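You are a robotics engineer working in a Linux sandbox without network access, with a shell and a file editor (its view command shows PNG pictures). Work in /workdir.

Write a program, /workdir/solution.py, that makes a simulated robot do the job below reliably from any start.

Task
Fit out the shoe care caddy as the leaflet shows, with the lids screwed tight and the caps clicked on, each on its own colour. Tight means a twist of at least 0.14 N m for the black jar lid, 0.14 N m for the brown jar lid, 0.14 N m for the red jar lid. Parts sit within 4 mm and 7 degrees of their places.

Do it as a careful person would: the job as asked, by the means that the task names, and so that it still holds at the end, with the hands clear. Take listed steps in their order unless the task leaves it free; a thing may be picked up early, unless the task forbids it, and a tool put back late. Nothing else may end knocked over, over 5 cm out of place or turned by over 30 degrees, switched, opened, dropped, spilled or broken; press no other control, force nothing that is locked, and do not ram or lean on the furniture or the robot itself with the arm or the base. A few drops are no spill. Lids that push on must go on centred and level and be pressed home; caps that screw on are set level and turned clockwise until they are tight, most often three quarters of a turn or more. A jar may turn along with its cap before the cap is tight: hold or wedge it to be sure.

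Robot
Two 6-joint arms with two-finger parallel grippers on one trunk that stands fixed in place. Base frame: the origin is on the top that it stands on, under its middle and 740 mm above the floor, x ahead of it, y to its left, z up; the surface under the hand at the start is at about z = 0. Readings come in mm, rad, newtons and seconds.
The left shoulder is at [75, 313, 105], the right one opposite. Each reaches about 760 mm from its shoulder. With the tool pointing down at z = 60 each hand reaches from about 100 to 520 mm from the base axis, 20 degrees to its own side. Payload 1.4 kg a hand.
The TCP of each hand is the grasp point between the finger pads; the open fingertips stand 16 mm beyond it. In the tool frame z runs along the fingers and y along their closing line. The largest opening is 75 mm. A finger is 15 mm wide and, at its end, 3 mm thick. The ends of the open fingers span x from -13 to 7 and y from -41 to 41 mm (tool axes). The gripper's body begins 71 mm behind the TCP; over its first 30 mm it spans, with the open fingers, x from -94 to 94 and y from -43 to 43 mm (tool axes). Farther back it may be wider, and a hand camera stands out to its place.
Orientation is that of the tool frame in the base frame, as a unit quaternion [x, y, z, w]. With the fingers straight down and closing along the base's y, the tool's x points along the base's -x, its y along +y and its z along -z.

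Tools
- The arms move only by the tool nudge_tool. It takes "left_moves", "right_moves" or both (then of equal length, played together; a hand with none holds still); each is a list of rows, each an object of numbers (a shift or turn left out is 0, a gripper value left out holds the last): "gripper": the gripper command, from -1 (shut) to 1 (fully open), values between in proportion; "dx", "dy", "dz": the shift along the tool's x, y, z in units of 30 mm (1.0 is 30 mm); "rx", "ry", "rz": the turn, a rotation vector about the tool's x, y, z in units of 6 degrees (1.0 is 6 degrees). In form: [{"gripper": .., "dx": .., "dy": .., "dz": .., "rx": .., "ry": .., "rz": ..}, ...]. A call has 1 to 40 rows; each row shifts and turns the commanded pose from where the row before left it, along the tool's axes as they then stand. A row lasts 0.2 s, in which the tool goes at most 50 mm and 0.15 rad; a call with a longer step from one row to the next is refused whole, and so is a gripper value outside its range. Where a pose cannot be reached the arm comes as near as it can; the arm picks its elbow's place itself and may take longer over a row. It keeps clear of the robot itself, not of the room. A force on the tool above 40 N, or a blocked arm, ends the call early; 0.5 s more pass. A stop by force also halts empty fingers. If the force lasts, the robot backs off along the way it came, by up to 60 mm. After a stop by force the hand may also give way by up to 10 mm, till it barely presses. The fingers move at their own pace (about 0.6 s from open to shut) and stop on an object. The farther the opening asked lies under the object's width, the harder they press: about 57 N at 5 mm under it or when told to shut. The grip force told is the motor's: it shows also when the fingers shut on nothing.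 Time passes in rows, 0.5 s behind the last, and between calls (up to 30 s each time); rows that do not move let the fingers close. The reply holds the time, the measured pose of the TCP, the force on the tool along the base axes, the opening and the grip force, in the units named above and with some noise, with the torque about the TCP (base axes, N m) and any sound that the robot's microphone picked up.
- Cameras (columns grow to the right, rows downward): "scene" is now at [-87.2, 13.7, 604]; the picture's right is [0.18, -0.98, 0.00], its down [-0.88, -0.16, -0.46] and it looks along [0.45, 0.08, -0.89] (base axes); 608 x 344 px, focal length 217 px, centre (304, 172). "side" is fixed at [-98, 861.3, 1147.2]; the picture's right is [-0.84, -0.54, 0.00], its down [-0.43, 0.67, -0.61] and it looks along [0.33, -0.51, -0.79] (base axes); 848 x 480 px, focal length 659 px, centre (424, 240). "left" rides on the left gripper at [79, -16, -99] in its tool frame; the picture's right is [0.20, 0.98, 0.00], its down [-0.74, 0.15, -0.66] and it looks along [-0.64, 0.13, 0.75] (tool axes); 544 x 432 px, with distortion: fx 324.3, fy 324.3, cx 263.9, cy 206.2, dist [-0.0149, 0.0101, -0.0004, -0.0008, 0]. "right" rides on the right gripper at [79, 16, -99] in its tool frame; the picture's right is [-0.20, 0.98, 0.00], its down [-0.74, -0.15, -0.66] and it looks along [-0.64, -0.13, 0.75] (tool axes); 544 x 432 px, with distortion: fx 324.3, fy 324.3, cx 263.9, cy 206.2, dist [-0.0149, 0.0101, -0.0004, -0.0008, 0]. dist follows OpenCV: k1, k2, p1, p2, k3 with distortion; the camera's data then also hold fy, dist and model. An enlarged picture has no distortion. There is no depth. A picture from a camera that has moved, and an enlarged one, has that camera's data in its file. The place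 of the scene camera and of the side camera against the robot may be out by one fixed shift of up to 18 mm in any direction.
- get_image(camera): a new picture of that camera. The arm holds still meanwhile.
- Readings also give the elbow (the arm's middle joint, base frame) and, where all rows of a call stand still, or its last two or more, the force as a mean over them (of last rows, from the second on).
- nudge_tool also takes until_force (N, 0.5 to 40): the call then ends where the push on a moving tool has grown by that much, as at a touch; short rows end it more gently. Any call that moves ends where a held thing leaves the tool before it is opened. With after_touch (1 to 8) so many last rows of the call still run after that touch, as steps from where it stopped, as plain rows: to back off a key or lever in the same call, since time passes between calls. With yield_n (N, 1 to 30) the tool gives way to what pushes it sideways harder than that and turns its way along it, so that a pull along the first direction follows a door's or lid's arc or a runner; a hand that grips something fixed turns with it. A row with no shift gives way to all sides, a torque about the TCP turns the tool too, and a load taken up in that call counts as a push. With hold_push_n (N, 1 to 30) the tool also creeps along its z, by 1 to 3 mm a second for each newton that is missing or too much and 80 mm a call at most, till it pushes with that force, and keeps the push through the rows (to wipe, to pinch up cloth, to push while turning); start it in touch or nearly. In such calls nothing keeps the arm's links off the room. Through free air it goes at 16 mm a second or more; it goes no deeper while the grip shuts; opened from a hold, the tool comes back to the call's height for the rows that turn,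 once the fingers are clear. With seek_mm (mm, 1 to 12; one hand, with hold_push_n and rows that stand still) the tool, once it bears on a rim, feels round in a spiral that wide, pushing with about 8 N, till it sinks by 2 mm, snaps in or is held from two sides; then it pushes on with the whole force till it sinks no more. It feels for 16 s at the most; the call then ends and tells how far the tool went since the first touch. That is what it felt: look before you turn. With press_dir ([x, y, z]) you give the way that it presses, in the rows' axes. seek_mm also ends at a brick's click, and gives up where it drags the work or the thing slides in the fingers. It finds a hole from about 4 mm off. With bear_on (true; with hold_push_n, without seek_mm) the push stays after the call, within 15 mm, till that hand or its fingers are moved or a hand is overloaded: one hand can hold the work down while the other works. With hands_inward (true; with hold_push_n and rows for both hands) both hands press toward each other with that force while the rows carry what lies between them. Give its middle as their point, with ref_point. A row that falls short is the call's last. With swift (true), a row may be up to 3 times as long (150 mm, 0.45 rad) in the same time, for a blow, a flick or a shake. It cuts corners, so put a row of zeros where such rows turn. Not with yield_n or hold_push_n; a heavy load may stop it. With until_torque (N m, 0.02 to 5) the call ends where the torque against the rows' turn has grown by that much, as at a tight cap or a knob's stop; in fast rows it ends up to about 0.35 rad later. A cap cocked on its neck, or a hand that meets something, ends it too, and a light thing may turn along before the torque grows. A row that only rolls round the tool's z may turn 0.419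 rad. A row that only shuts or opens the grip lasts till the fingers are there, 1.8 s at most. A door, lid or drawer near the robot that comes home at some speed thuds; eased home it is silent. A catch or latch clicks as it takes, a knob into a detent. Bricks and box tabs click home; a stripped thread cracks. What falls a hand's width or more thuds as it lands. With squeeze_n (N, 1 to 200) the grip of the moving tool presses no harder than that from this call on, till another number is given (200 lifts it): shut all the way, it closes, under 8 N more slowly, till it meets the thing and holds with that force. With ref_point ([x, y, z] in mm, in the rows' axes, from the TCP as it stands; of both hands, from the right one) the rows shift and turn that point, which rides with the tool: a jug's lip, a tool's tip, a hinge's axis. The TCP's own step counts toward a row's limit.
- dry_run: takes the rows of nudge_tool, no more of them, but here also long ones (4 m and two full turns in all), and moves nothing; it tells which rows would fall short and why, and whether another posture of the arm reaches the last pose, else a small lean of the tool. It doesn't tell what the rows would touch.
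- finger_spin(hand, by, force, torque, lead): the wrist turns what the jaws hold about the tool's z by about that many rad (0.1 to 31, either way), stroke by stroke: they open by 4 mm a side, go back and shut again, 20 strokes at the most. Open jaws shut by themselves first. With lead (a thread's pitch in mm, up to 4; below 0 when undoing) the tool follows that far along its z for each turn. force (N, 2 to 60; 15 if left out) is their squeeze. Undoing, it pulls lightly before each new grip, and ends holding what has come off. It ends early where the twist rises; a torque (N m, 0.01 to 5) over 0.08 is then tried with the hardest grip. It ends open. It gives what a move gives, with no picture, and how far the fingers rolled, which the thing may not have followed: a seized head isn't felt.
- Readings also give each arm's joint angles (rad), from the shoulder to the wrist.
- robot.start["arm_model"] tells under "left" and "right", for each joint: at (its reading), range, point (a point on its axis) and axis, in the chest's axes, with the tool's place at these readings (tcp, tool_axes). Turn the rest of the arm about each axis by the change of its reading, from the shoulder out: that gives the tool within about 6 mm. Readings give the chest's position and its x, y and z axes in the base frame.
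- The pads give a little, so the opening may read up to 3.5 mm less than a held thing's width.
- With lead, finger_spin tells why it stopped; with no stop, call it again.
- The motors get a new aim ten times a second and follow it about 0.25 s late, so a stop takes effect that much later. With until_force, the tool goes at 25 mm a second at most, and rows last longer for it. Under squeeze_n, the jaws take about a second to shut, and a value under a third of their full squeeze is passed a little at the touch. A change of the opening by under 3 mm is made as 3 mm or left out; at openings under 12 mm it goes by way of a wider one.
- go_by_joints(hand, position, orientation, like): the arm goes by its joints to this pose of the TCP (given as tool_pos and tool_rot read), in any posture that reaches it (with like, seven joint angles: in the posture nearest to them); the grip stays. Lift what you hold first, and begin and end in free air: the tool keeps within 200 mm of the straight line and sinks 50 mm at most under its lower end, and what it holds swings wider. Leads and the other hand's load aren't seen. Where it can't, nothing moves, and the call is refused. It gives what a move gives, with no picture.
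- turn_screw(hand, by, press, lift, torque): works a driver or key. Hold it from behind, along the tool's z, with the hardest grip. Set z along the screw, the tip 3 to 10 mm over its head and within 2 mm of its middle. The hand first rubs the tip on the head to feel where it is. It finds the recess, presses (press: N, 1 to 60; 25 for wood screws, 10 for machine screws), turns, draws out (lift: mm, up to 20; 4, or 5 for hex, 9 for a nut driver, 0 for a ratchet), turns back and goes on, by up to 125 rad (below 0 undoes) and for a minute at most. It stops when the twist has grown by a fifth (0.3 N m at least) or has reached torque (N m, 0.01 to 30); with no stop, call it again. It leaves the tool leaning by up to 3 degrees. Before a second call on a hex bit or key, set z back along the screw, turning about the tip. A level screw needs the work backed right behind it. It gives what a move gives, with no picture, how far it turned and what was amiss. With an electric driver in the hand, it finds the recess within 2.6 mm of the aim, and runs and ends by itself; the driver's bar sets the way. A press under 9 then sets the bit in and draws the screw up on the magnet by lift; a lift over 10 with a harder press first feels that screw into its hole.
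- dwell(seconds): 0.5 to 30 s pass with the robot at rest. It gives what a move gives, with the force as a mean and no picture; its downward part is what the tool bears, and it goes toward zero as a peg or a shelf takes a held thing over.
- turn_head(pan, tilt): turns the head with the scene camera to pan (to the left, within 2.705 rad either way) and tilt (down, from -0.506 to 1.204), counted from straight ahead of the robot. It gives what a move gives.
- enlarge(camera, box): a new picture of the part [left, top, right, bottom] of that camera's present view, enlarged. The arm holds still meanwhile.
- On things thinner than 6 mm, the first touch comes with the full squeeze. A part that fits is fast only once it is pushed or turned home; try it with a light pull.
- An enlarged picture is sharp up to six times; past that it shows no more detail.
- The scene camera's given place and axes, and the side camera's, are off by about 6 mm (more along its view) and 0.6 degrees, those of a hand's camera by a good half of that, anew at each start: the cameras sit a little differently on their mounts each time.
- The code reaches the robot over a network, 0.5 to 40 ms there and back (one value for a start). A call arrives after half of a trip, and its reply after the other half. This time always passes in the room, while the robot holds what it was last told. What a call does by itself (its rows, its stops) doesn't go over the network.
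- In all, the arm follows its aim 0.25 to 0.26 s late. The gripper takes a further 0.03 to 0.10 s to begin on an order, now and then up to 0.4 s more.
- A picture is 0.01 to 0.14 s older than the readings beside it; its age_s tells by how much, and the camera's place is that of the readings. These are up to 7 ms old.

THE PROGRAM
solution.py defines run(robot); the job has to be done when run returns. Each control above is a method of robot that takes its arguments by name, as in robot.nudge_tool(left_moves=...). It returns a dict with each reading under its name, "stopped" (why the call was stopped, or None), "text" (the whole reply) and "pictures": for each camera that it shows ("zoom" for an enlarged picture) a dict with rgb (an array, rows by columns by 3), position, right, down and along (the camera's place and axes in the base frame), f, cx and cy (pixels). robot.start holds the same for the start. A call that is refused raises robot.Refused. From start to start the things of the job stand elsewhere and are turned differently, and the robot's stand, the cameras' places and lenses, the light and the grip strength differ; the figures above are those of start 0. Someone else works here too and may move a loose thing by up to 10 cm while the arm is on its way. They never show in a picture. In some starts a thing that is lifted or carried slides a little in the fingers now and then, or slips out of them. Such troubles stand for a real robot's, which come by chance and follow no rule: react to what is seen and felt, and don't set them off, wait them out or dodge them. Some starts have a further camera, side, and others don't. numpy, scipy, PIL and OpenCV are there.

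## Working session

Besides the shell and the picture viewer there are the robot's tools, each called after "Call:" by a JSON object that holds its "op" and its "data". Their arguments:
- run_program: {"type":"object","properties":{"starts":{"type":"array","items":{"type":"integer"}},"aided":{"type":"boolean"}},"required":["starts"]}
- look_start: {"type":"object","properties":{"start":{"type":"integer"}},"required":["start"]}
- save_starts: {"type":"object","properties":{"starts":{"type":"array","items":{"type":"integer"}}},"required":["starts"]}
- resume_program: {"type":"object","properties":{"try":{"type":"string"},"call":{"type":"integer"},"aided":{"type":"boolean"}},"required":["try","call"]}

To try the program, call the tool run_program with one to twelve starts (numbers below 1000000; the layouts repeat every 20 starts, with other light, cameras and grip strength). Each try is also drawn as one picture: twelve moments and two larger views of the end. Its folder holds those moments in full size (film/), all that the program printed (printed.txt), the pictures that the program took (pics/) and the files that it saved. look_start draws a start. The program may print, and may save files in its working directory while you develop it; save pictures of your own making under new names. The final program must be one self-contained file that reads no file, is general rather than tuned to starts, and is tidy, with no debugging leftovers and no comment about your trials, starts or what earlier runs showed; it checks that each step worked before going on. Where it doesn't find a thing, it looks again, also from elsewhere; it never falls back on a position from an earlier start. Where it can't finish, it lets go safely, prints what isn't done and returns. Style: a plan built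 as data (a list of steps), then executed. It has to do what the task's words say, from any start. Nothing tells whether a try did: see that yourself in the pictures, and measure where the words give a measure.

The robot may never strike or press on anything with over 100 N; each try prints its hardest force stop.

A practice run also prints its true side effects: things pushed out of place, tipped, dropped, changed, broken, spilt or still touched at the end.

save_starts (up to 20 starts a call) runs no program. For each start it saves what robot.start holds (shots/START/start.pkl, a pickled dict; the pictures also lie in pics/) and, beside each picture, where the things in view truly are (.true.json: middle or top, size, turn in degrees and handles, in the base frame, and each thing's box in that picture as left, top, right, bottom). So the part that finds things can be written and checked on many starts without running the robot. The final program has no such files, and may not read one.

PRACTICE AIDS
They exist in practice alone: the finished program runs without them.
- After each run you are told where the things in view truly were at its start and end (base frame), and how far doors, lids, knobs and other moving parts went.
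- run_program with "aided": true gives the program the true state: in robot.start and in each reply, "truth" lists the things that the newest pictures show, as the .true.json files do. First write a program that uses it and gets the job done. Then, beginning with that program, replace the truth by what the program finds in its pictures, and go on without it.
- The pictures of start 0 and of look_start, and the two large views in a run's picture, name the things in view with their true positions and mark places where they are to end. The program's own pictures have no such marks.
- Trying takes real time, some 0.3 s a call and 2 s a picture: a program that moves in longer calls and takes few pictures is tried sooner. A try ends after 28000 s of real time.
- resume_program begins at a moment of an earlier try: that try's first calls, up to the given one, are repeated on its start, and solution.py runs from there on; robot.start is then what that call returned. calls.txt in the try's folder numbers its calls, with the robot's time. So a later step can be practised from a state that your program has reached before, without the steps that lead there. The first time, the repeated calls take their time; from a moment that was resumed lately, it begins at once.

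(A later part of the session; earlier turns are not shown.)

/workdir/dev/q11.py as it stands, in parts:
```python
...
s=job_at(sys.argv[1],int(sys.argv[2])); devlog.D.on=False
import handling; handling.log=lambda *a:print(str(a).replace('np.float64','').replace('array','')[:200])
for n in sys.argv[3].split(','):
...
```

Call:
{"op": "run_program", "data": {"starts": [22,24,33], "aided": true}}

```text
start 22: the program ran to its end; ended at 3060 s after 1302 calls; force stops 0; side effects: tee tub was pushed out of place; picture: runs/042_start22/film.png
truly, at the start (base frame, mm): shoe care caddy middle [279.0, 7.0, 25.0], turned 29.0 degrees; slotted divider middle [376.0, 336.0, 29.0], turned -92.0 degrees; slotted divider middle [321.0, 338.0, 29.0], turned -92.0 degrees; handle panel middle [431.0, 334.0, 66.0], turned -92.0 degrees; black dauber middle [255.0, 375.0, 64.0], turned -92.0 degrees; brown dauber middle [253.0, 305.0, 64.0], turned -92.0 degrees; red dauber middle [257.0, 445.0, 64.0], turned -92.0 degrees; shoe horn middle [251.0, 240.0, 64.0], turned -92.0 degrees; black polish jar middle [362.0, -198.0, 31.0], turned -136.0 degrees; brown polish jar middle [371.0, -291.0, 31.0], turned 150.0 degrees; red polish jar middle [349.0, -396.0, 31.0], turned 122.0 degrees; white cleaner bottle middle [432.0, -325.0, 55.0], turned -90.0 degrees; blue gloss bottle middle [455.0, -373.0, 55.0], turned 114.0 degrees; black jar lid middle [289.0, -309.0, 16.0], turned -23.0 degrees; brown jar lid middle [243.0, -410.0, 14.0], turned -89.0 degrees; red jar lid middle [264.0, -212.0, 16.0], turned -90.0 degrees
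truly, at the end (base frame, mm): shoe care caddy middle [279.0, 7.0, 25.0], turned 29.0 degrees; slotted divider middle [237.0, -16.0, 29.0], turned -61.0 degrees; slotted divider middle [321.0, 30.0, 29.0], turned -61.0 degrees; handle panel middle [511.0, 448.0, 8.0], turned -70.0 degrees; black dauber middle [153.0, -8.0, 64.0], turned -14.0 degrees; brown dauber middle [235.0, 39.0, 64.0], turned 56.0 degrees; red dauber middle [318.0, 85.0, 64.0], turned -104.0 degrees; shoe horn middle [272.0, 59.0, 64.0], turned 28.0 degrees; black polish jar middle [218.0, -79.0, 31.0], turned -29.0 degrees; brown polish jar middle [443.0, 105.0, 25.0], turned -111.0 degrees; red polish jar middle [384.0, 15.0, 31.0], turned 82.0 degrees; white cleaner bottle middle [247.0, 134.0, 15.0], turned 117.0 degrees; blue gloss bottle middle [355.0, 106.0, 55.0], turned -31.0 degrees; black jar lid middle [210.0, -90.0, 62.0], turned -176.0 degrees; brown jar lid middle [243.0, -410.0, 14.0], turned -89.0 degrees; red jar lid middle [384.0, 15.0, 54.0], turned -14.0 degrees
first divider: the first divider slipped out of the fingers
second divider: the second divider slipped out of the fingers
black jar: the black jar slipped out of the fingers
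brown jar: the brown jar slipped out of the fingers
brown jar: the brown jar is not to be seen
brown jar: the brown jar is not where it was
brown jar: the left arm fell short of its aim
red jar: the red jar slipped out of the fingers
black lid: the black lid slipped out of the fingers
black lid: the black lid can't be reached
black lid: the black lid sits askew
black lid: the black lid is not where it was
red lid: the red lid slipped out of the fingers
white bottle: the white bottle slipped out of the fingers
white bottle: the left arm fell short of its aim
white bottle: the left arm fell short of its aim
white bottle: the left arm fell short of its aim
blue bottle: the blue bottle slipped out of the fingers
blue cap: the blue cap slipped out of the fingers
black dauber: the black dauber slipped out of the fingers
brown dauber: the brown dauber slipped out of the fingers
brown dauber: the brown dauber is not where it was
red dauber: the red dauber slipped out of the fingers
shoe horn: the shoe horn slipped out of the fingers

start 24: the program ran to its end; ended at 7869 s after 3052 calls; force stops 0; side effects: tee tub tipped; tee tub on the floor; pink tee on the floor; tee tub was pushed out of place; pink tee was pushed out of place; picture: runs/042_start24/film.png
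truly, at the start (base frame, mm): shoe care caddy middle [281.0, 137.0, 25.0], turned 176.0 degrees; slotted divider middle [387.0, 433.0, 29.0], turned -90.0 degrees; slotted divider middle [332.0, 433.0, 29.0], turned -90.0 degrees; handle panel middle [442.0, 433.0, 66.0], turned -90.0 degrees; black dauber middle [265.0, 468.0, 64.0], turned -90.0 degrees; brown dauber middle [265.0, 398.0, 64.0], turned -90.0 degrees; red dauber middle [265.0, 538.0, 64.0], turned -90.0 degrees; shoe horn middle [265.0, 333.0, 64.0], turned -90.0 degrees; black polish jar middle [358.0, -122.0, 31.0], turned -123.0 degrees; brown polish jar middle [347.0, -195.0, 31.0], turned -90.0 degrees; red polish jar middle [347.0, -278.0, 31.0], turned -90.0 degrees; white cleaner bottle middle [432.0, -225.0, 55.0], turned -90.0 degrees; blue gloss bottle middle [521.0, -307.0, 15.0], turned 89.0 degrees; black jar lid middle [264.0, -195.0, 16.0], turned -90.0 degrees; brown jar lid middle [244.0, -273.0, 16.0], turned 11.0 degrees; red jar lid middle [229.0, -114.0, 16.0], turned 71.0 degrees
truly, at the end (base frame, mm): shoe care caddy middle [323.0, 437.0, 25.0], turned -157.0 degrees; slotted divider middle [367.0, 456.0, 29.0], turned -67.0 degrees; slotted divider middle [280.0, 419.0, 29.0], turned -67.0 degrees; handle panel middle [324.0, 438.0, 66.0], turned -157.0 degrees; black dauber middle [370.0, 51.0, 11.0], turned -135.0 degrees; brown dauber middle [200.0, 34.0, 11.0], turned -21.0 degrees; red dauber middle [253.0, 528.0, 45.0], turned -50.0 degrees; shoe horn middle [242.0, -83.0, 10.0], turned -37.0 degrees; black polish jar middle [394.0, 516.0, 31.0], turned 51.0 degrees; brown polish jar middle [306.0, 478.0, 31.0], turned 82.0 degrees; red polish jar middle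 [219.0, 441.0, 31.0], turned -86.0 degrees; white cleaner bottle middle [413.0, 421.0, 55.0], turned -169.0 degrees; blue gloss bottle middle [161.0, -4.0, 47.0], turned -83.0 degrees; black jar lid middle [394.0, 516.0, 54.0], turned 42.0 degrees; brown jar lid middle [312.0, 480.0, 62.0], turned 13.0 degrees; red jar lid middle [319.0, 411.0, 33.0], turned -145.0 degrees
first divider: the first divider slipped out of the fingers
second divider: the second divider slipped out of the fingers
handle panel: the left arm can't reach there
handle panel: the handle panel slipped out of the fingers
black jar: the black jar slipped out of the fingers
brown jar: the brown jar slipped out of the fingers
red jar: the red jar slipped out of the fingers
black lid: the black lid slipped out of the fingers
brown lid: the brown lid slipped out of the fingers
brown lid: the brown lid sits askew
brown lid: the brown lid is not to be seen
brown lid: the brown lid is not to be seen
red lid: the red lid slipped out of the fingers
red lid: the red lid is not to be seen
red lid: the red lid is not to be seen
red lid: the red lid is not to be seen
white bottle: the white bottle slipped out of the fingers
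blue bottle: the blue bottle slipped out of the fingers
white cap: the white cap is the other way round
white cap: the white cap is not between the fingers
white cap: the white cap slipped out of the fingers
white cap: the white cap is the other way round
blue cap: the blue cap slipped out of the fingers
blue cap: the blue cap sits askew
blue cap: the blue cap doesn't click
blue cap: the rack is not to be seen
black dauber: the black dauber is not where it was
black dauber: the rack is not to be seen
black dauber: the black dauber slipped out of the fingers
black dauber: there is no place to put the black dauber
brown dauber: the brown dauber slipped out of the fingers
brown dauber: there is no place to put the brown dauber
brown dauber: there is no place to put the brown dauber
brown dauber: there is no place to put the brown dauber
red dauber: the red dauber slipped out of the fingers
red dauber: the red dauber is not to be seen
red dauber: the red dauber is not to be seen
red dauber: the red dauber is not to be seen
shoe horn: the shoe horn slipped out of the fingers
shoe horn: there is no place to put the shoe horn
shoe horn: there is no place to put the shoe horn
shoe horn: there is no place to put the shoe horn

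start 33: the program ran to its end; ended at 4275 s after 1765 calls; force stops 0; side effects: none; picture: runs/042_start33/film.png
truly, at the start (base frame, mm): shoe care caddy middle [312.0, 24.0, 25.0], turned -13.0 degrees; slotted divider middle [387.0, 333.0, 29.0], turned -90.0 degrees; slotted divider middle [332.0, 333.0, 29.0], turned -90.0 degrees; handle panel middle [442.0, 333.0, 66.0], turned -90.0 degrees; black dauber middle [265.0, 368.0, 64.0], turned -90.0 degrees; brown dauber middle [265.0, 298.0, 64.0], turned -90.0 degrees; red dauber middle [265.0, 438.0, 64.0], turned -90.0 degrees; shoe horn middle [265.0, 233.0, 64.0], turned -90.0 degrees; black polish jar middle [357.0, -159.0, 28.0], turned 135.0 degrees; brown polish jar middle [347.0, -295.0, 31.0], turned -90.0 degrees; red polish jar middle [483.0, -396.0, 28.0], turned 37.0 degrees; white cleaner bottle middle [432.0, -325.0, 55.0], turned -90.0 degrees; blue gloss bottle middle [404.0, -386.0, 55.0], turned 79.0 degrees; black jar lid middle [225.0, -307.0, 15.0], turned -170.0 degrees; brown jar lid middle [264.0, -378.0, 16.0], turned -90.0 degrees; red jar lid middle [224.0, -199.0, 15.0], turned 5.0 degrees
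truly, at the end (base frame, mm): 
first divider: the first divider slipped out of the fingers
second divider: the second divider slipped out of the fingers
handle panel: the handle panel slipped out of the fingers
black jar: the black jar slipped out of the fingers
brown jar: the brown jar slipped out of the fingers
red jar: the red jar is not where it was
red jar: the red jar slipped out of the fingers
black lid: the black lid slipped out of the fingers
black lid: the black lid is not where it was
black lid: the black lid doesn't go in
black lid: the black lid doesn't go in
brown lid: the brown lid slipped out of the fingers
red lid: the red lid slipped out of the fingers
white bottle: the white bottle slipped out of the fingers
white bottle: the white bottle is not where it was
white bottle: the white bottle is not between the fingers
blue bottle: the blue bottle slipped out of the fingers
white cap: the white cap slipped out of the fingers
white cap: the white cap is not where it was
white cap: the white cap is not where it was
white cap: the white cap is not where it was
blue cap: the blue cap slipped out of the fingers
blue cap: the blue cap doesn't go in
blue cap: the right arm fell short of its aim
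blue cap: the right arm fell short of its aim
black dauber: the black dauber slipped out of the fingers
brown dauber: the brown dauber slipped out of the fingers
red dauber: the red dauber slipped out of the fingers
shoe horn: the shoe horn slipped out of the fingers
shoe horn: the shoe horn can't be reached
shoe horn: the right arm fell short of its aim
shoe horn: the right arm fell short of its aim
```

```bash
cd /workdir/runs; for d in 042_*; do echo "== $d"; grep -E "RESULT|TROUBLE|DROP|located|^found" $d/log.txt | grep -v "slipped out" | sed -E 's/np.float64//g; s/ +/ /g' | cut -c1-120 | grep -vE "^DROP|^found|located"; done
```

```text
== 042_start22
RESULT ok first divider 83
RESULT ok second divider 54
RESULT FAIL handle panel 10 RuntimeError('not dropped') Traceback (most recent call last):
 try: job.install(part); log('RESULT ok',part.name,D.calls-c)
RESULT ok black jar 117
TROUBLE brown jar the brown jar is not to be seen
TROUBLE brown jar the brown jar is not where it was
TROUBLE brown jar the left arm fell short of its aim
RESULT FAIL brown jar 209 Trouble('the brown jar could not be fitted') 
RESULT ok red jar 73
TROUBLE black lid the black lid can't be reached
TROUBLE black lid the black lid sits askew
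TROUBLE black lid the black lid is not where it was
RESULT FAIL black lid 134 Trouble('the black lid could not be fitted') 
RESULT ok red lid 60
TROUBLE white bottle the left arm fell short of its aim
TROUBLE white bottle the left arm fell short of its aim
TROUBLE white bottle the left arm fell short of its aim
RESULT FAIL white bottle 87 Trouble('the white bottle could not be fitted') 
RESULT ok blue bottle 77
RESULT ok blue cap 53
RESULT ok black dauber 67
TROUBLE brown dauber the brown dauber is not where it was
RESULT ok brown dauber 82
RESULT ok red dauber 65
RESULT ok shoe horn 64
== 042_start24
RESULT ok first divider 70
RESULT ok second divider 71
TROUBLE handle panel the left arm can't reach there
RESULT ok handle panel 91
RESULT ok black jar 77
RESULT ok brown jar 73
RESULT ok red jar 59
RESULT ok black lid 57
TROUBLE brown lid the brown lid sits askew
TROUBLE brown lid the brown lid is not to be seen
TROUBLE brown lid the brown lid is not to be seen
RESULT FAIL brown lid 195 Trouble('the brown lid could not be fitted') 
TROUBLE red lid the red lid is not to be seen
TROUBLE red lid the red lid is not to be seen
TROUBLE red lid the red lid is not to be seen
RESULT FAIL red lid 219 Trouble('the red lid could not be fitted') 
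RESULT ok white bottle 116
RESULT ok blue bottle 153
TROUBLE white cap the white cap is the other way round
TROUBLE white cap the white cap is not between the fingers
TROUBLE white cap the white cap is the other way round
RESULT FAIL white cap 208 Trouble('the white cap could not be fitted') 
TROUBLE blue cap the blue cap sits askew
TROUBLE blue cap the blue cap doesn't click
TROUBLE blue cap the rack is not to be seen
RESULT FAIL blue cap 204 Trouble('the blue cap could not be fitted') 
TROUBLE black dauber the black dauber is not where it was
TROUBLE black dauber the rack is not to be seen
TROUBLE black dauber there is no place to put the black dauber
RESULT FAIL black dauber 262 Trouble('the black dauber could not be fitted') 
TROUBLE brown dauber there is no place to put the brown dauber
TROUBLE brown dauber there is no place to put the brown dauber
TROUBLE brown dauber there is no place to put the brown dauber
RESULT FAIL brown dauber 270 Trouble('the brown dauber could not be fitted') 
TROUBLE red dauber the red dauber is not to be seen
TROUBLE red dauber the red dauber is not to be seen
TROUBLE red dauber the red dauber is not to be seen
RESULT FAIL red dauber 409 Trouble('the red dauber could not be fitted') 
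TROUBLE shoe horn there is no place to put the shoe horn
TROUBLE shoe horn there is no place to put the shoe horn
TROUBLE shoe horn there is no place to put the shoe horn
RESULT FAIL shoe horn 451 Trouble('the shoe horn could not be fitted') 
== 042_start33
RESULT ok first divider 57
RESULT ok second divider 56
RESULT ok handle panel 72
RESULT ok black jar 90
RESULT ok brown jar 58
TROUBLE red jar the red jar is not where it was
RESULT ok red jar 86
TROUBLE black lid the black lid is not where it was
TROUBLE black lid the black lid doesn't go in
TROUBLE black lid the black lid doesn't go in
RESULT FAIL black lid 188 Trouble('the black lid could not be fitted') 
RESULT ok brown lid 73
RESULT ok red lid 74
TROUBLE white bottle the white bottle is not where it was
TROUBLE white bottle the white bottle is not between the fingers
RESULT ok white bottle 121
RESULT ok blue bottle 49
TROUBLE white cap the white cap is not where it was
TROUBLE white cap the white cap is not where it was
TROUBLE white cap the white cap is not where it was
RESULT FAIL white cap 181 Trouble('the white cap could not be fitted') 
TROUBLE blue cap the blue cap doesn't go in
TROUBLE blue cap the right arm fell short of its aim
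TROUBLE blue cap the right arm fell short of its aim
RESULT FAIL blue cap 115 Trouble('the blue cap could not be fitted') 
RESULT ok black dauber 93
RESULT ok brown dauber 90
RESULT ok red dauber 89
TROUBLE shoe horn the shoe horn can't be reached
TROUBLE shoe horn the right arm fell short of its aim
TROUBLE shoe horn the right arm fell short of its aim
RESULT FAIL shoe horn 209 Trouble('the shoe horn could not be fitted') 
```

```bash
cd /workdir; ls; ls dev; wc -l dev/{kin,solid,vision,hunt,models,belief,parts,planning,rig,survey,handling,job}.py; cat solution.py; ls runs | tail -20
```

```text
bak
dev
frozen
pics
runs
shots
solution.py
start0
tab.py
tab.txt
__pycache__
b1.py
b2.py
b3.py
b4.py
b5.py
basic.py
belief.py
build.py
bundle.py
c1.pkl
c1.py
crop.py
d2.py
dbg.py
devlog.py
dims.py
drop.py
e1.py
e10.py
e11.py
e12.py
e13.py
e14.py
e15.py
e2.py
e3.py
e4.py
e9.py
ed.py
f1.py
f2.py
f3.pkl
f3.py
freeze
g0.py
g1.pkl
g1.py
g2.py
g3.pkl
g3.py
g4.py
g5.py
g6.py
g7.py
h1.py
h2.py
h3.py
h4.py
h5.py
h6.py
h7.py
handling.py
head.txt
hunt.py
ins.py
job.py
k0.py
k1.py
kin.py
l1.py
l2.py
lg
m1.py
mock.py
mock2.py
models.py
mont.py
offl.py
p1.py
p2.py
p3.py
parts.py
planning.py
q1.py
q10.py
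q11.py
q2.py
q3.py
q4.py
q5.py
q6.py
q7.py
q8.py
q9.py
r1.py
r2.py
r3.py
r4.py
r5.py
refit.py
rig.py
s1.pkl
s1.py
s2.py
s3.py
s4.py
s5.py
s6.py
s7.py
s9.py
solid.py
spring.py
spring2.py
stub.txt
survey.py
t1.py
t2.pkl
t2.py
t3.py
t4.py
t5.py
tr
vision.py
vision_v1.txt
vv.py
vz.py
x.py
   141 dev/kin.py
   163 dev/solid.py
   383 dev/vision.py
   104 dev/hunt.py
   138 dev/models.py
   182 dev/belief.py
   133 dev/parts.py
   361 dev/planning.py
   184 dev/rig.py
   407 dev/survey.py
   393 dev/handling.py
   155 dev/job.py
  2744 total
import os; os.environ['OMP_NUM_THREADS']='1'
import sys; sys.path.insert(0,'/workdir/frozen')
import job; job.ATTEMPTS=4
from drop import *
def run(robot):
    dropping(robot,[s.name for s in PLAN])
040_start12
041_start10
042_start22
042_start24
042_start33
m0_
m10_
m13_
m14_
m15_
m17_
m18_
m1_
m2_
m3_
m4_
m5_
m7_
m8_
m9_
```

```bash
cd /workdir; cat dev/job.py
```

```text
from handling import *

# --------------------------------------------------------------------- job

ATTEMPTS = 7  # for each step of the plan


class Job(Handler):
    """Works through the plan, and starts a step afresh when something has gone wrong."""

    def way_on(self, part, aside):
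        """The carry for a part that is held, after a change of hands if need be; at worst it is laid down."""
        for _ in range(3):
            leg = self.onward(part, part.parent, part.local, aside)
            if not leg:
                break
            if leg.target:
                return leg
            self.hand_over(part, leg)
        leg = self.leg_to(part, part.parent, part.local, self.lying_sites(part), -1.5)
        if not leg:
            raise Trouble(f"there is no place to put the {part.name}")
        return leg

    def carry(self, part, aside=False):
        """Move a part to its seat, or to a place on the way there."""
        leg = None if isinstance(part.parent, Arm) else self.next_leg(part)
        if leg:
            self.take(part, leg)
        if not (leg and leg.target):
            leg = self.way_on(part, aside)
        self.bring(part, leg)
        snaps = self.snaps
        if leg.base is None:
            self.set_down(leg)
        else:
            self.insert(part, leg)
        if part.step.action == "click" and leg.base:
            self.click(part, leg, snaps)
        self.release(part, leg)

    def relax(self, arm):
        """Ease off till the hand bears on nothing."""
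        for _ in range(3):
            self.glide(arm, arm.frame)
            if np.linalg.norm(arm.force) < 6:
                break
            arm.aimed = forward(arm.hand, strained(arm.hand, arm.q, arm.frame[:3, 3], arm.force))

    def withdraw(self, arm):
        """Take a hand out of where it was at work, with what it holds."""
        if np.abs(arm.q - parking(arm)).max() < 0.2:
            return
        self.relax(arm)
        if not arm.load and 3 < arm.opening < 70 and arm.squeezing:
            self.grip(arm, arm.opening + 2 * NARROW)
        try:
            self.park(arm)
        except Trouble:
            load, back = arm.load and (arm.load, arm.load.local), arm.frame @ pose([0, 0, -35])
            if not load and awkwardness(arm, arm.joints_for(back)) < np.inf:
                self.glide(arm, back, pace=8)
            self.follow(arm, Planner(arm.load, []).ladder(arm, arm.q, arm.opening, load)[0][1:5], pace=10)
            self.park(arm)

    def review(self, part, closely):
        """See whether things are where they should be, and search for those that aren't."""
        self.wide_view()
        for name in (*NEEDED, "mat"):
            thing = self.things[name]
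            if not (thing.known and self.confirm(self.head_view(apply(thing.frame, thing.shape.middle), 600), thing).good):
                log('lost', name)  # dev
                turns = [thing.frame[:3, :3] @ turn for turn in headings(range(-35, 36, 5))]
                self.find_furnishing(thing, thing.frame[:2, 3], 140, turns)
                log('found', name, thing.frame[:3, 3], truth_of(name))  # dev
        held = isinstance(part.parent, Arm)
        for other in dict.fromkeys(self.loose() + [part] * (not held)):
            if not (other.known and self.confirm(self.head_view(other.frame[:3, 3], 800), other).good):
                log('missing', other.name, truth_of(other.step.colour or other.name.split()[-1]))  # dev
                self.track_down(other, apply(other.frame, other.shape.middle))
                log('found', other.name, other.known, apply(other.frame, other.shape.middle), other.frame[2, :3])  # dev
            elif closely and other is part and part.parent is None:
                if not self.locate(part, apply(part.frame, part.shape.middle)):
                    self.track_down(part, apply(part.frame, part.shape.middle))

    def install(self, part):
        """Do one step of the plan."""
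        base = self.things[part.step.base]
        for attempt in range(ATTEMPTS):
            try:
                self.at_work = None
                if attempt or not part.known:
                    for arm in self.arms:
                        self.withdraw(arm)
                    self.review(part, closely=attempt > 1)
                if not part.known:
                    raise Trouble(f"the {part.name} is not to be seen")
                if isinstance(part.parent, Arm) and attempt % 2 == 0:
                    self.carry(part, aside=True)
                for _ in range(4):
                    if part.parent is not base:
                        self.carry(part)
                if part.parent is not base:
                    raise Trouble(f"the {part.name} doesn't get to its seat")
                if part.step.action == "screw":
                    self.screw(part)
                part.done = True
                checkpoint(self, 'done ' + part.name)  # dev
                return
            except (Trouble, self.robot.Refused) as trouble:
                print(f"{part.name}: {trouble}")
                part.shunned += [self.at_work] if self.at_work else []
                log('TROUBLE', part.name, trouble); checkpoint(self, 'trouble')  # dev
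        raise Trouble(f"the {part.name} could not be fitted")

    def let_go(self, arm):
        """Put down what the hand holds: properly or, failing that, as it is on a free part of the table."""
        try:
            self.carry(arm.load, aside=True)
        except (Trouble, self.robot.Refused):
            if arm.load:
                part = arm.load
                ways = [spot[:3, 3] - FOOT[arm.hand] for spot in self.spots(part)] or [np.array([300, 0, 0])]
                x, y, _ = min(ways, key=lambda way: abs(np.linalg.norm(way) - 350))
                self.go_alone(arm, poised(arm, np.arctan2(y, x), np.hypot(x, y), 200))
                self.glide(arm, shifted(arm.frame, -part.balls(part.frame)[:, 2].min() * UP), 5, until_force=8)
                arm.load = None
                self.grip(arm, arm.opening + 2 * WIDE)
                part.ride(None, part.spread(1, 1))

    def finish(self):
        """Leave the hands empty and clear of the work."""
        for arm in self.arms:
            try:
                if arm.load:
                    self.let_go(arm)
                self.withdraw(arm)
            except (Trouble, self.robot.Refused) as trouble:
                print(trouble)


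def run(robot):
    robot = Counted(robot)  # dev
    job = Job(robot)
    try:
        job.survey()
        checkpoint(job, 'survey')  # dev
        for step in PLAN:
            job.install(job.things[step.name])
    except (Trouble, robot.Refused) as trouble:
        print(trouble)
        log('GAVE UP', trouble)  # dev
    job.finish()
    undone = [part.name for part in job.parts() if not part.done]
    print("Not done: " + ", ".join(undone) if undone else "The caddy is fitted out.")
```

```bash
cd /workdir; cat dev/handling.py
```

```text
from survey import *

# ---------------------------------------------------------------- handling

SNAP = 1.6  # how far a cap goes down as it clicks
TIGHT = 0.14  # N m
THREAD, RUN = deg(450), 3.7  # how far a lid turns on its thread, and how far it goes down


class Handler(Survey):
    """Takes parts and brings them to where they go, under the eyes of the cameras."""

    # ---- planning

    def spots(self, part):
        """Free places on the table where a part can be stood for a new grasp, the handiest first."""
        places = np.array([(x, y, 20.0) for x in range(150, 500, 25) for y in range(-400, 250, 25)])
        room = np.full(len(places), 70.0)
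        for shape, frame in [*self.bodies(part, self.things["mat"], *self.arms), (STAND, np.eye(4))]:
            for z in (4, 20, 45):
                room = np.minimum(room, shape.distance(apply(inv(frame), places * [1, 1, 0] + z * UP)))
        reach = np.array([np.linalg.norm((places - foot)[:, :2], axis=1) for foot in FOOT.values()])
        costs = np.abs(reach - 340).max(0) - 3 * room
        found, (level, margin) = [], self.terrain(places)
        for k in np.argsort(costs):
            if room[k] > part.kind.width / 2 + (30 if level[k] else 18) and margin[k] > part.kind.width / 2 + 3:
                rest = pose([*places[k, :2], level[k]])
                found += [rest] if all(gap(rest, other)[0] > 70 for other in found) else []
        return found[:7]

    def seat_site(self, part):
        base = self.things[part.step.base]
        return Site(base, base.frame @ part.seat, part.kind.depth + 14, NARROW, 30 if part.kind is CAP else 15)

    def standing_sites(self, part):
        if part.step.racked:
            rack = self.things["rack"]
            return [Site(rack, rack.frame @ pose([*part.step.racked, MAT_TOP]), part.kind.depth + 14, WIDE)]
        return [Site(None, rest, 15, WIDE) for rest in self.spots(part)]

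    def lying_sites(self, part):
        """Places on the table for a part to lie, those first from where it can be stood up."""
        bodies, planner = self.bodies(part, *self.arms), self.planner(part)
        rests = [part.resting(spot[:2, 3], turn, spot[2, 3]) for spot in self.spots(part)[:3] for turn in LYING[::3]]
        sites = [Site(None, rest, 15, WIDE) for rest in rests if np.ptp(self.terrain(apply(rest, part.skin))[0]) == 0
                 and clearances(part.balls(shifted(rest, 12 * UP)), bodies).min() > 10]
        goals, poor = self.standing_sites(part)[:2], []
        for site in sites:
            if any(planner.leg(self.arms, site, goal, 25) for goal in goals):
                yield site
            else:
                poor.append(site)
        yield from poor

    def planner(self, part, room=2.0, fallen=False):
        return Planner(part, self.bodies(part, *self.arms), room, fallen)

    def next_leg(self, part):
        """The carry to make now: to the part's seat, or to a place from where that is easier."""
        goal, standing = self.seat_site(part), self.standing_sites(part)
        for room in (2.0, -1.0):
            planner = self.planner(part, room)
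            start = Site(part.parent, part.frame, planner.rise(), WIDE)
            legs = planner.journey(self.arms, start, goal, [])
            if not legs or legs[0].cost > 16 and not part.parent:
                legs = planner.journey(self.arms, start, goal, standing, legs[0].cost - 10 if legs else np.inf) or legs
            if legs:
                leg = legs[0]
                leg.seat = leg.target.tool @ inv(leg.source.tool) @ part.frame
                leg.seat = leg.seat if leg.base is None else inv(leg.base.frame) @ leg.seat
                log('leg', part.name, leg.arm.hand, 'to', leg.base and leg.base.name, 'costs', [round(l.cost, 1) for l in legs], 'hold', inv(leg.hold)[:3, 3], inv(leg.hold)[:3, 2])  # dev
                return leg
        return self.rescue(part)

    def rescue(self, part):
        """A grasp for a part that lies awkwardly: any from which there is a way on, best without laying it down."""
        for room, margin in ((0.0, WIDE), (-1.0, NARROW), (-3.0, 2.5)):
            planner = self.planner(part, room, fallen=True)
            legs = planner.pickups(self.arms, Site(part.parent, part.frame, planner.rise(), margin))
            log('rescue', part.name, room, [(l.arm.hand, round(l.cost, 1), apply(inv(l.hold), PAD).round(), inv(l.hold)[:3, 2]) for l in legs[:3]], len(legs))  # dev
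            if legs:
                return next((leg for leg in legs[:6] + legs[6:30:4]
                             if leg.cost < legs[0].cost + 8 and self.onward(part, leg.arm, leg.hold)), legs[0])
        raise Trouble(f"the {part.name} can't be reached")

    def leg_to(self, part, arm, hold, sites, room):
        """The carry in this hold to the first of the sites where that can end, or None."""
        planner = self.planner(part, room)
        for site in sites:
            stance = planner.stance(arm, hold, site)
            if stance:
                seat = stance.rest if site.base is None else inv(site.base.frame) @ stance.rest
                return Leg(arm, hold, None, stance, stance.cost, site.base, seat)
        return None

    def onward(self, part, arm, hold, aside=False):
        """The next leg for a part in this hold: to its seat (not with aside), to where it can stand,
        or into the other hand; or None."""
        sites = [self.seat_site(part)] * (not aside) + self.standing_sites(part)
        for room in (2.0, -1.0) * part.pinch(hold).usual:
            leg = self.leg_to(part, arm, hold, sites, room)
            if leg:
                return leg
        taker, = (other for other in self.arms if other is not arm)
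        planner, choices = self.planner(part), []
        for cost, other in holds(part, False):
            stances = ((10 * (site is not sites[0]), planner.stance(taker, other, site)) for site in sites[:4])
            choices.append((cost + next((toll + stance.cost for toll, stance in stances if stance), 40), other))
        return planner.meeting(arm, hold, taker, choices)

    # ---- taking and bringing

    def reach(self, part, leg):
        """Put the open fingers round a part."""
        arm, source, held = leg.arm, leg.source, isinstance(part.parent, Arm)
        grasp, back = inv(source.rest if held else part.frame) @ source.tool, inv(source.tool) @ source.back
        self.at_work = arm, source.tool
        ground = part.parent or self.ground_near(part.frame[:2, 3])
        things = [ground, part] if held or not ground.parent else [ground.parent, ground, part]
        near = [other for other in self.loose() if other.known and 0 < gap(other.frame, part.frame)[0] < 130]
        (self.travel if held else self.go_alone)(arm, arm.joints_for(source.back), min(source.opening, 75))
        for thing, fit in zip(things + near, self.look(arm, *things, *near)):
            unseen = fit.count > 80 and fit.share < 0.3
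            if not fit.good and (thing is part and not isinstance(ground, (Part, Arm)) or thing in (part, *near) and unseen):
                raise Trouble(f"the {thing.name} is not where it was")
        if gap(arm.frame, part.frame @ grasp @ back)[0] > 2.5:
            self.glide(arm, part.frame @ grasp @ back)
        self.glide(arm, part.frame @ grasp, pace=8)
        fit = self.look(arm, *things)[-1]
        if fit.count > 30 and fit.share < 0.3:
            raise Trouble(f"the {part.name} is not between the fingers")
        grasp = grasp @ pose([0, 0, 2.5 * part.pinch(leg.hold).shallow])
        if gap(arm.frame, part.frame @ grasp)[0] > 1.5:
            self.glide(arm, part.frame @ grasp)

    def shut(self, arm, part):
        self.grip(arm, 0, squeeze_n=200)
        if not part.fills(arm):
            raise Trouble(f"the fingers missed the {part.name}")

    def take(self, part, leg):
        arm, source = leg.arm, leg.source
        self.reach(part, leg)
        self.shut(arm, part)
        self.clasp(arm, part)
        self.glide(arm, shifted(arm.frame, source.lifted[:3, 3] - source.tool[:3, 3]), pace=6)
        self.look(arm, part)

    def clasp(self, arm, part):
        """The fingers have shut on a part, which centres it between them."""
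        local = inv(arm.frame) @ part.frame
        pinch = local @ part.pinch(local).frame
        axis, across = (pinch[:3, 2], [1, 0, 1]) if part.kind.round else (pinch[:3, 1], [0, 1, 0])
        turn = pose(PAD) @ pose(rotation=expm(np.cross(axis, unit(axis * across)))) @ pose(-PAD)
        local = shifted(turn @ local, [0, -(turn @ pinch)[1, 3], 0])
        pads = adjoint(inv(local) @ pose(PAD))
        part.put(local, pads @ spread_of([1, 0.3, 1], [0.8, 1.5, 0.8]) @ pads.T + spread_of(0.01, 0.001), arm)
        arm.load, part.guesses, part.turned = part, [(0.0, np.eye(4))], 0.0

    def hand_over(self, part, leg):
        """Pass a part to the other hand in the air."""
        giver, span, away = part.parent, part.pinch(part.local).width, stand_off(part, part.local)
        tool = leg.source.rest @ inv(part.local)
        log('meeting', part.name, 'cost %.1f' % leg.cost, tool[:3, 3], tool[:3, 2], 'taker', leg.source.tool[:3, 2], apply(inv(leg.hold), PAD), inv(leg.hold)[:3, 2])  # dev
        self.at_work = giver, tool
        self.go_alone(giver, giver.joints_for(tool))
        self.look(giver, part)
        self.confirm(self.head_view(apply(part.frame, part.shape.middle), 600), part)
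        self.reach(part, leg)
        self.shut(leg.arm, part)
        giver.load = None
        self.clasp(leg.arm, part)
        self.grip(giver, span + 2 * WIDE)
        self.glide(giver, giver.frame @ away)
        self.park(giver)
        self.look(leg.arm, part)

    def seat_of(self, leg):
        return leg.seat if leg.base is None else leg.base.frame @ leg.seat

    def over(self, leg, height, turn=0.0):
        """The tool's pose that holds the part this far over its seat, and turned so far clockwise."""
        hold = leg.arm.load.local if leg.arm.load else leg.hold
        return shifted(self.seat_of(leg), height * UP) @ pose([leg.shift, 0, 0], rot("z", -turn)) @ inv(hold)

    def height(self, leg):
        return leg.arm.load.frame[2, 3] - self.seat_of(leg)[2, 3]

    def approach(self, leg):
        """Joint angles that lead down to just over the seat."""
        arm, part = leg.arm, leg.arm.load
        q = inverse(arm.hand, self.aim(arm, self.over(leg, part.kind.depth + 10)))
        return Planner(part, self.bodies(arm, part)).ladder(arm, q, arm.opening, (part, part.local))[0][3::-1]

    def bring(self, part, leg):
        """Carry the part to its seat, and have a look from well above."""
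        self.travel(leg.arm, self.approach(leg)[0])
        self.at_work = leg.arm, leg.target.tool
        part.loosen(self.doubt(part) / 30)
        fit = self.look(leg.arm, *self.surroundings(leg))[0]
        if leg.base and fit.count > 100 and not fit.good:
            raise Trouble(f"the {self.surroundings(leg)[0].name} is not where it was")
        self.follow(leg.arm, self.approach(leg)[-3:], pace=15)

    def surroundings(self, leg):
        if isinstance(leg.base, Part):
            return [self.things["caddy"], leg.arm.load, leg.base]
        return [leg.base or self.ground_near(leg.seat[:2, 3]), leg.arm.load]

    def line_up(self, part, leg):
        """Set the part right over its seat, as the hand's camera and the head see it."""
        things = self.surroundings(leg)
        fits = self.look(leg.arm, *things)
        view = self.head_view(part.frame[:3, 3], 1000 if part.kind.round else 800)
        if not ([self.confirm(view, thing) for thing in things][0].good or fits[0].good):
            raise Trouble(f"the {things[0].name} is not where it was")
        log('rel', twist_of(self.seat_of(leg), part.frame) * [1, 1, 1, 57, 57, 57], 'sd', np.sqrt(np.diag(self.belief.relative(leg.base or self.head, part)[2]))[:3])  # dev
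        self.glide(leg.arm, self.over(leg, part.kind.depth + 3), pace=4)

    def lower(self, leg, height, pace=2.5, **options):
        self.glide(leg.arm, self.over(leg, height), pace, touch=True, **options)
        log('lower', round(height, 1), twist_of(self.seat_of(leg), leg.arm.load.frame) * [1, 1, 1, 57, 57, 57])  # dev
        return self.height(leg)

    def caught(self, part):
        """The end of a held plate that bears on something: 1 or -1 along its x, 0 for neither."""
        moment = part.parent.moment @ part.frame[:3, 1]
        return -np.sign(moment) if part.kind in (DIVIDER, PANEL) and abs(moment) > 0.19 else 0

    def sink(self, part, leg):
        """Lower the part bit by bit; False if it comes to bear before it is home."""
        top = min(self.height(leg), part.kind.depth) - 6
        return all(self.lower(leg, height) < max(height + 5, 2.5) and not (height > 30 and self.caught(part))
                   for height in np.linspace(top, -3, int(top / 10) + 2))

    def feel(self, part, leg):
        """Feel round for the opening from its rim; True if the part has dropped in."""
        arm, before = leg.arm, self.height(leg)
        self.nudge(arm, [arm.aimed] * 2, hold_push_n=8, seek_mm=6, press_dir=(-arm.frame[2, :3]).tolist())
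        if self.height(leg) > before - 3:
            return False
        local = inv(leg.base.frame) @ part.frame
        self.belief.absorb(leg.base, part, pose([*leg.seat[:2, 3], local[2, 3]], local[:3, :3]),
                           np.diag([2.0, 2.0, 0, 0, 0, 0]), with_prior=False)
        return True

    def insert(self, part, leg):
        for attempt in range(5):
            self.line_up(part, leg)
            home = self.sink(part, leg)
            if not home and self.caught(part):
                leg.shift -= 1.4 * self.caught(part)
            elif not home and (part.kind.round or attempt):
                home = self.feel(part, leg) and self.sink(part, leg)
            if home:
                self.lower(leg, 0)
                return
            self.glide(leg.arm, self.over(leg, part.kind.depth + 8), pace=4)
            part.loosen(self.doubt(part) / 30)
        raise Trouble(f"the {part.name} doesn't go in")

    def set_down(self, leg):
        """Lower the part till it stands on the table."""
        self.lower(leg, 4, pace=6)
        for height in (0, -3, -6):
            self.lower(leg, height)
            if leg.arm.force[2] > 3:
                break
        self.lower(leg, self.height(leg) + 0.5)

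    def bear(self, leg, *strain, pace=20):
        """Go over to another turn, push and correction of the push."""
        def place(share):
            turn, force, correction = (a + share * (b - a) for a, b in zip(leg.strain, strain))
            tool = self.over(leg, 0, turn)
            q, push = inverse(arm.hand, self.aim(arm, tool)), bearing(tool, force) + correction
            return forward(arm.hand, strained(arm.hand, q, self.seat_of(leg)[:3, 3], push))

        arm = leg.arm
        try:
            stopped = self.nudge(arm, eased(place, pace), touch=True)["stopped"]
        except Short as short:
            leg.strain = tuple(a + short.share * (b - a) for a, b in zip(leg.strain, strain))
            raise
        leg.strain = strain
        if stopped:
            raise Trouble(f"the {arm.hand} hand was stopped as it pushed: {stopped}")

    def press(self, leg, force):
        """Bear on the seat till the readings show about this force."""
        turn, _, correction = leg.strain
        way = bearing(self.over(leg, 0, turn), 1.0)
        self.bear(leg, turn, min(force, 24), correction)
        for _ in range(5):
            missing = force * way - leg.arm.force
            if np.linalg.norm(missing) < 3:
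                break
            step = 0.8 * missing * min(1, 10 / np.linalg.norm(missing))
            self.bear(leg, turn, force, leg.strain[2] + step - (force - leg.strain[1]) * way)

    def click(self, cap, leg, snaps):
        """Push a cap on, harder and harder, till it is heard to snap."""
        for force in range(14, 48, 5):
            if self.snaps > snaps or np.linalg.norm(leg.arm.force) > 32:
                break
            self.bear(leg, 0.0, force, 0.0)
        self.bear(leg, 0.0, 0.0, 0.0)
        if self.snaps == snaps:
            raise Trouble(f"the {cap.name} doesn't click")
        leg.seat[2, 3] -= SNAP

    def release(self, part, leg):
        arm, arm.load = leg.arm, None
        self.grip(arm, max(part.pinch(part.local).width + 2 * NARROW, 13))
        part.put(leg.seat, part.spread([0.5, 0.5, 0.3], 0.5), leg.base)
        self.things["caddy"].loosen(spread_of([2, 2, 0], [0, 0, 1]))
        self.glide(arm, arm.frame @ inv(leg.target.tool) @ leg.target.back, pace=8)
        self.verify(part, arm, leg.seat)

    def verify(self, part, arm, seat):
        """See from the hand and from the head that a part sits where it was put."""
        ground, fits = self.ground_near(part.frame[:2, 3]), []
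        for view in (self.hand_view(arm), self.head_view(part.frame[:3, 3], 900)):
            self.confirm(view, ground)
            fits.append(self.confirm(view, part))
        shift, turn = gap(seat, part.local)
        log('seated', part.name, twist_of(seat, part.local) * [1, 1, 1, 57, 57, 57], [(round(f.share, 2), f.count) for f in fits], truth_of(part.step.colour or part.name.split()[-1]))  # dev
        if max(fit.share for fit in fits) < 0.33 and sum(fit.count for fit in fits) > 60:
            part.ride(None, part.spread(1, 1))
            raise Trouble(f"the {part.name} is not where it was put")
        if part.parent and (shift > 4 or turn > deg(7)):
            part.ride(None, part.spread(1, 1))
            raise Trouble(f"the {part.name} sits askew")

    # ---- screwing

    def turning_leg(self, lid, room=2.0):
        """The grasp to turn a lid by."""
        planner, legs = self.planner(lid, room), []
        site = replace(self.seat_site(lid), rise=5, push=45)
        site.rest = shifted(site.rest, -RUN * min(lid.turned / THREAD, 1) * UP)
        for tilt in range(-20, 51, 5):
            hold = inv(pose([0, 0, 10.5 if room > 1 else 12.5], tool_axes(0, deg(tilt))) @ pose(-PAD))
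            for arm in self.arms:
                stance = planner.turning_stance(arm, hold, site)
                if stance:
                    legs.append(Leg(arm, hold, stance, stance, stance.cost + ((tilt - 15) / 22) ** 2, lid.parent,
                                    inv(lid.parent.frame) @ stance.rest))
        if not legs and room > -1:
            return self.turning_leg(lid, room - 1.5)
        if not legs:
            raise Trouble(f"there is no room to turn the {lid.name}")
        return min(legs, key=lambda leg: leg.cost)

    def stroke(self, lid, leg, force):
        """Grip the lid, turn it under a push, let go and turn back; gives the twist reached."""
        arm = leg.arm
        self.shut(arm, lid)
        self.press(leg, force)
        try:
            self.bear(leg, leg.target.sweep, *leg.strain[1:], pace=25)
        except Short:
            leg.target.sweep = leg.strain[0] - deg(6)
        turn = leg.strain[0]
        twist = arm.moment[2] + np.cross(arm.frame[:3, 3] - self.seat_of(leg)[:3, 3], arm.force)[2] / 1000
        lid.turned += turn
        self.bear(leg, turn, 0.0, 0.0)
        self.grip(arm, LID.width + 2 * NARROW)
        self.bear(leg, 0.0, 0.0, 0.0, pace=40)
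        return twist

    def screw(self, lid):
        """Run the lid down under a light push.  Then tighten it under a hard one, which keeps the jar from turning."""
        leg, caddy, proofs = self.turning_leg(lid), self.things["caddy"], 0
        log('turning', leg.arm.hand, 'cost %.1f' % leg.cost, 'sweep %.0f' % np.degrees(leg.target.sweep), inv(leg.hold)[:3, 2])  # dev
        self.reach(lid, leg)
        limit = max(lid.turned, THREAD) + THREAD
        while proofs < 2 or lid.turned < THREAD + deg(70):
            if lid.turned > limit or leg.target.sweep < deg(15):
                raise Trouble(f"the {lid.name} doesn't get tight")
            beyond = lid.turned + leg.target.sweep - THREAD
            twist = self.stroke(lid, leg, np.interp(beyond, deg([-130, -50, 100, 250]), [10, 28, 30, 33]))
            proofs += lid.turned > THREAD and twist > 1.1 * TIGHT
            leg.seat[2, 3] = lid.seat[2, 3] - RUN * min(lid.turned / THREAD, 1)
            lid.put(leg.seat.copy(), lid.spread([0.5, 0.5, 0.8], 0.5), leg.base)
            caddy.loosen(spread_of([1, 1, 0], [0, 0, 0.3]))
            fit = self.look(leg.arm, caddy, lid)[0]
            if fit.count > 100 and not fit.good:
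                raise Trouble("the caddy has moved")
            log('stroke %.0f' % np.degrees(lid.turned), 'twist %.2f' % twist, 'F', leg.strain, lid.local[:3, 3], truth_of(lid.step.colour))  # dev
        self.glide(leg.arm, leg.arm.frame @ inv(leg.target.tool) @ leg.target.back, pace=8)
        lid.put(shifted(leg.seat, RUN / 2 * UP), lid.spread([0.4, 0.4, 2.5], 1), leg.base)
        self.verify(lid, leg.arm, leg.seat)
```

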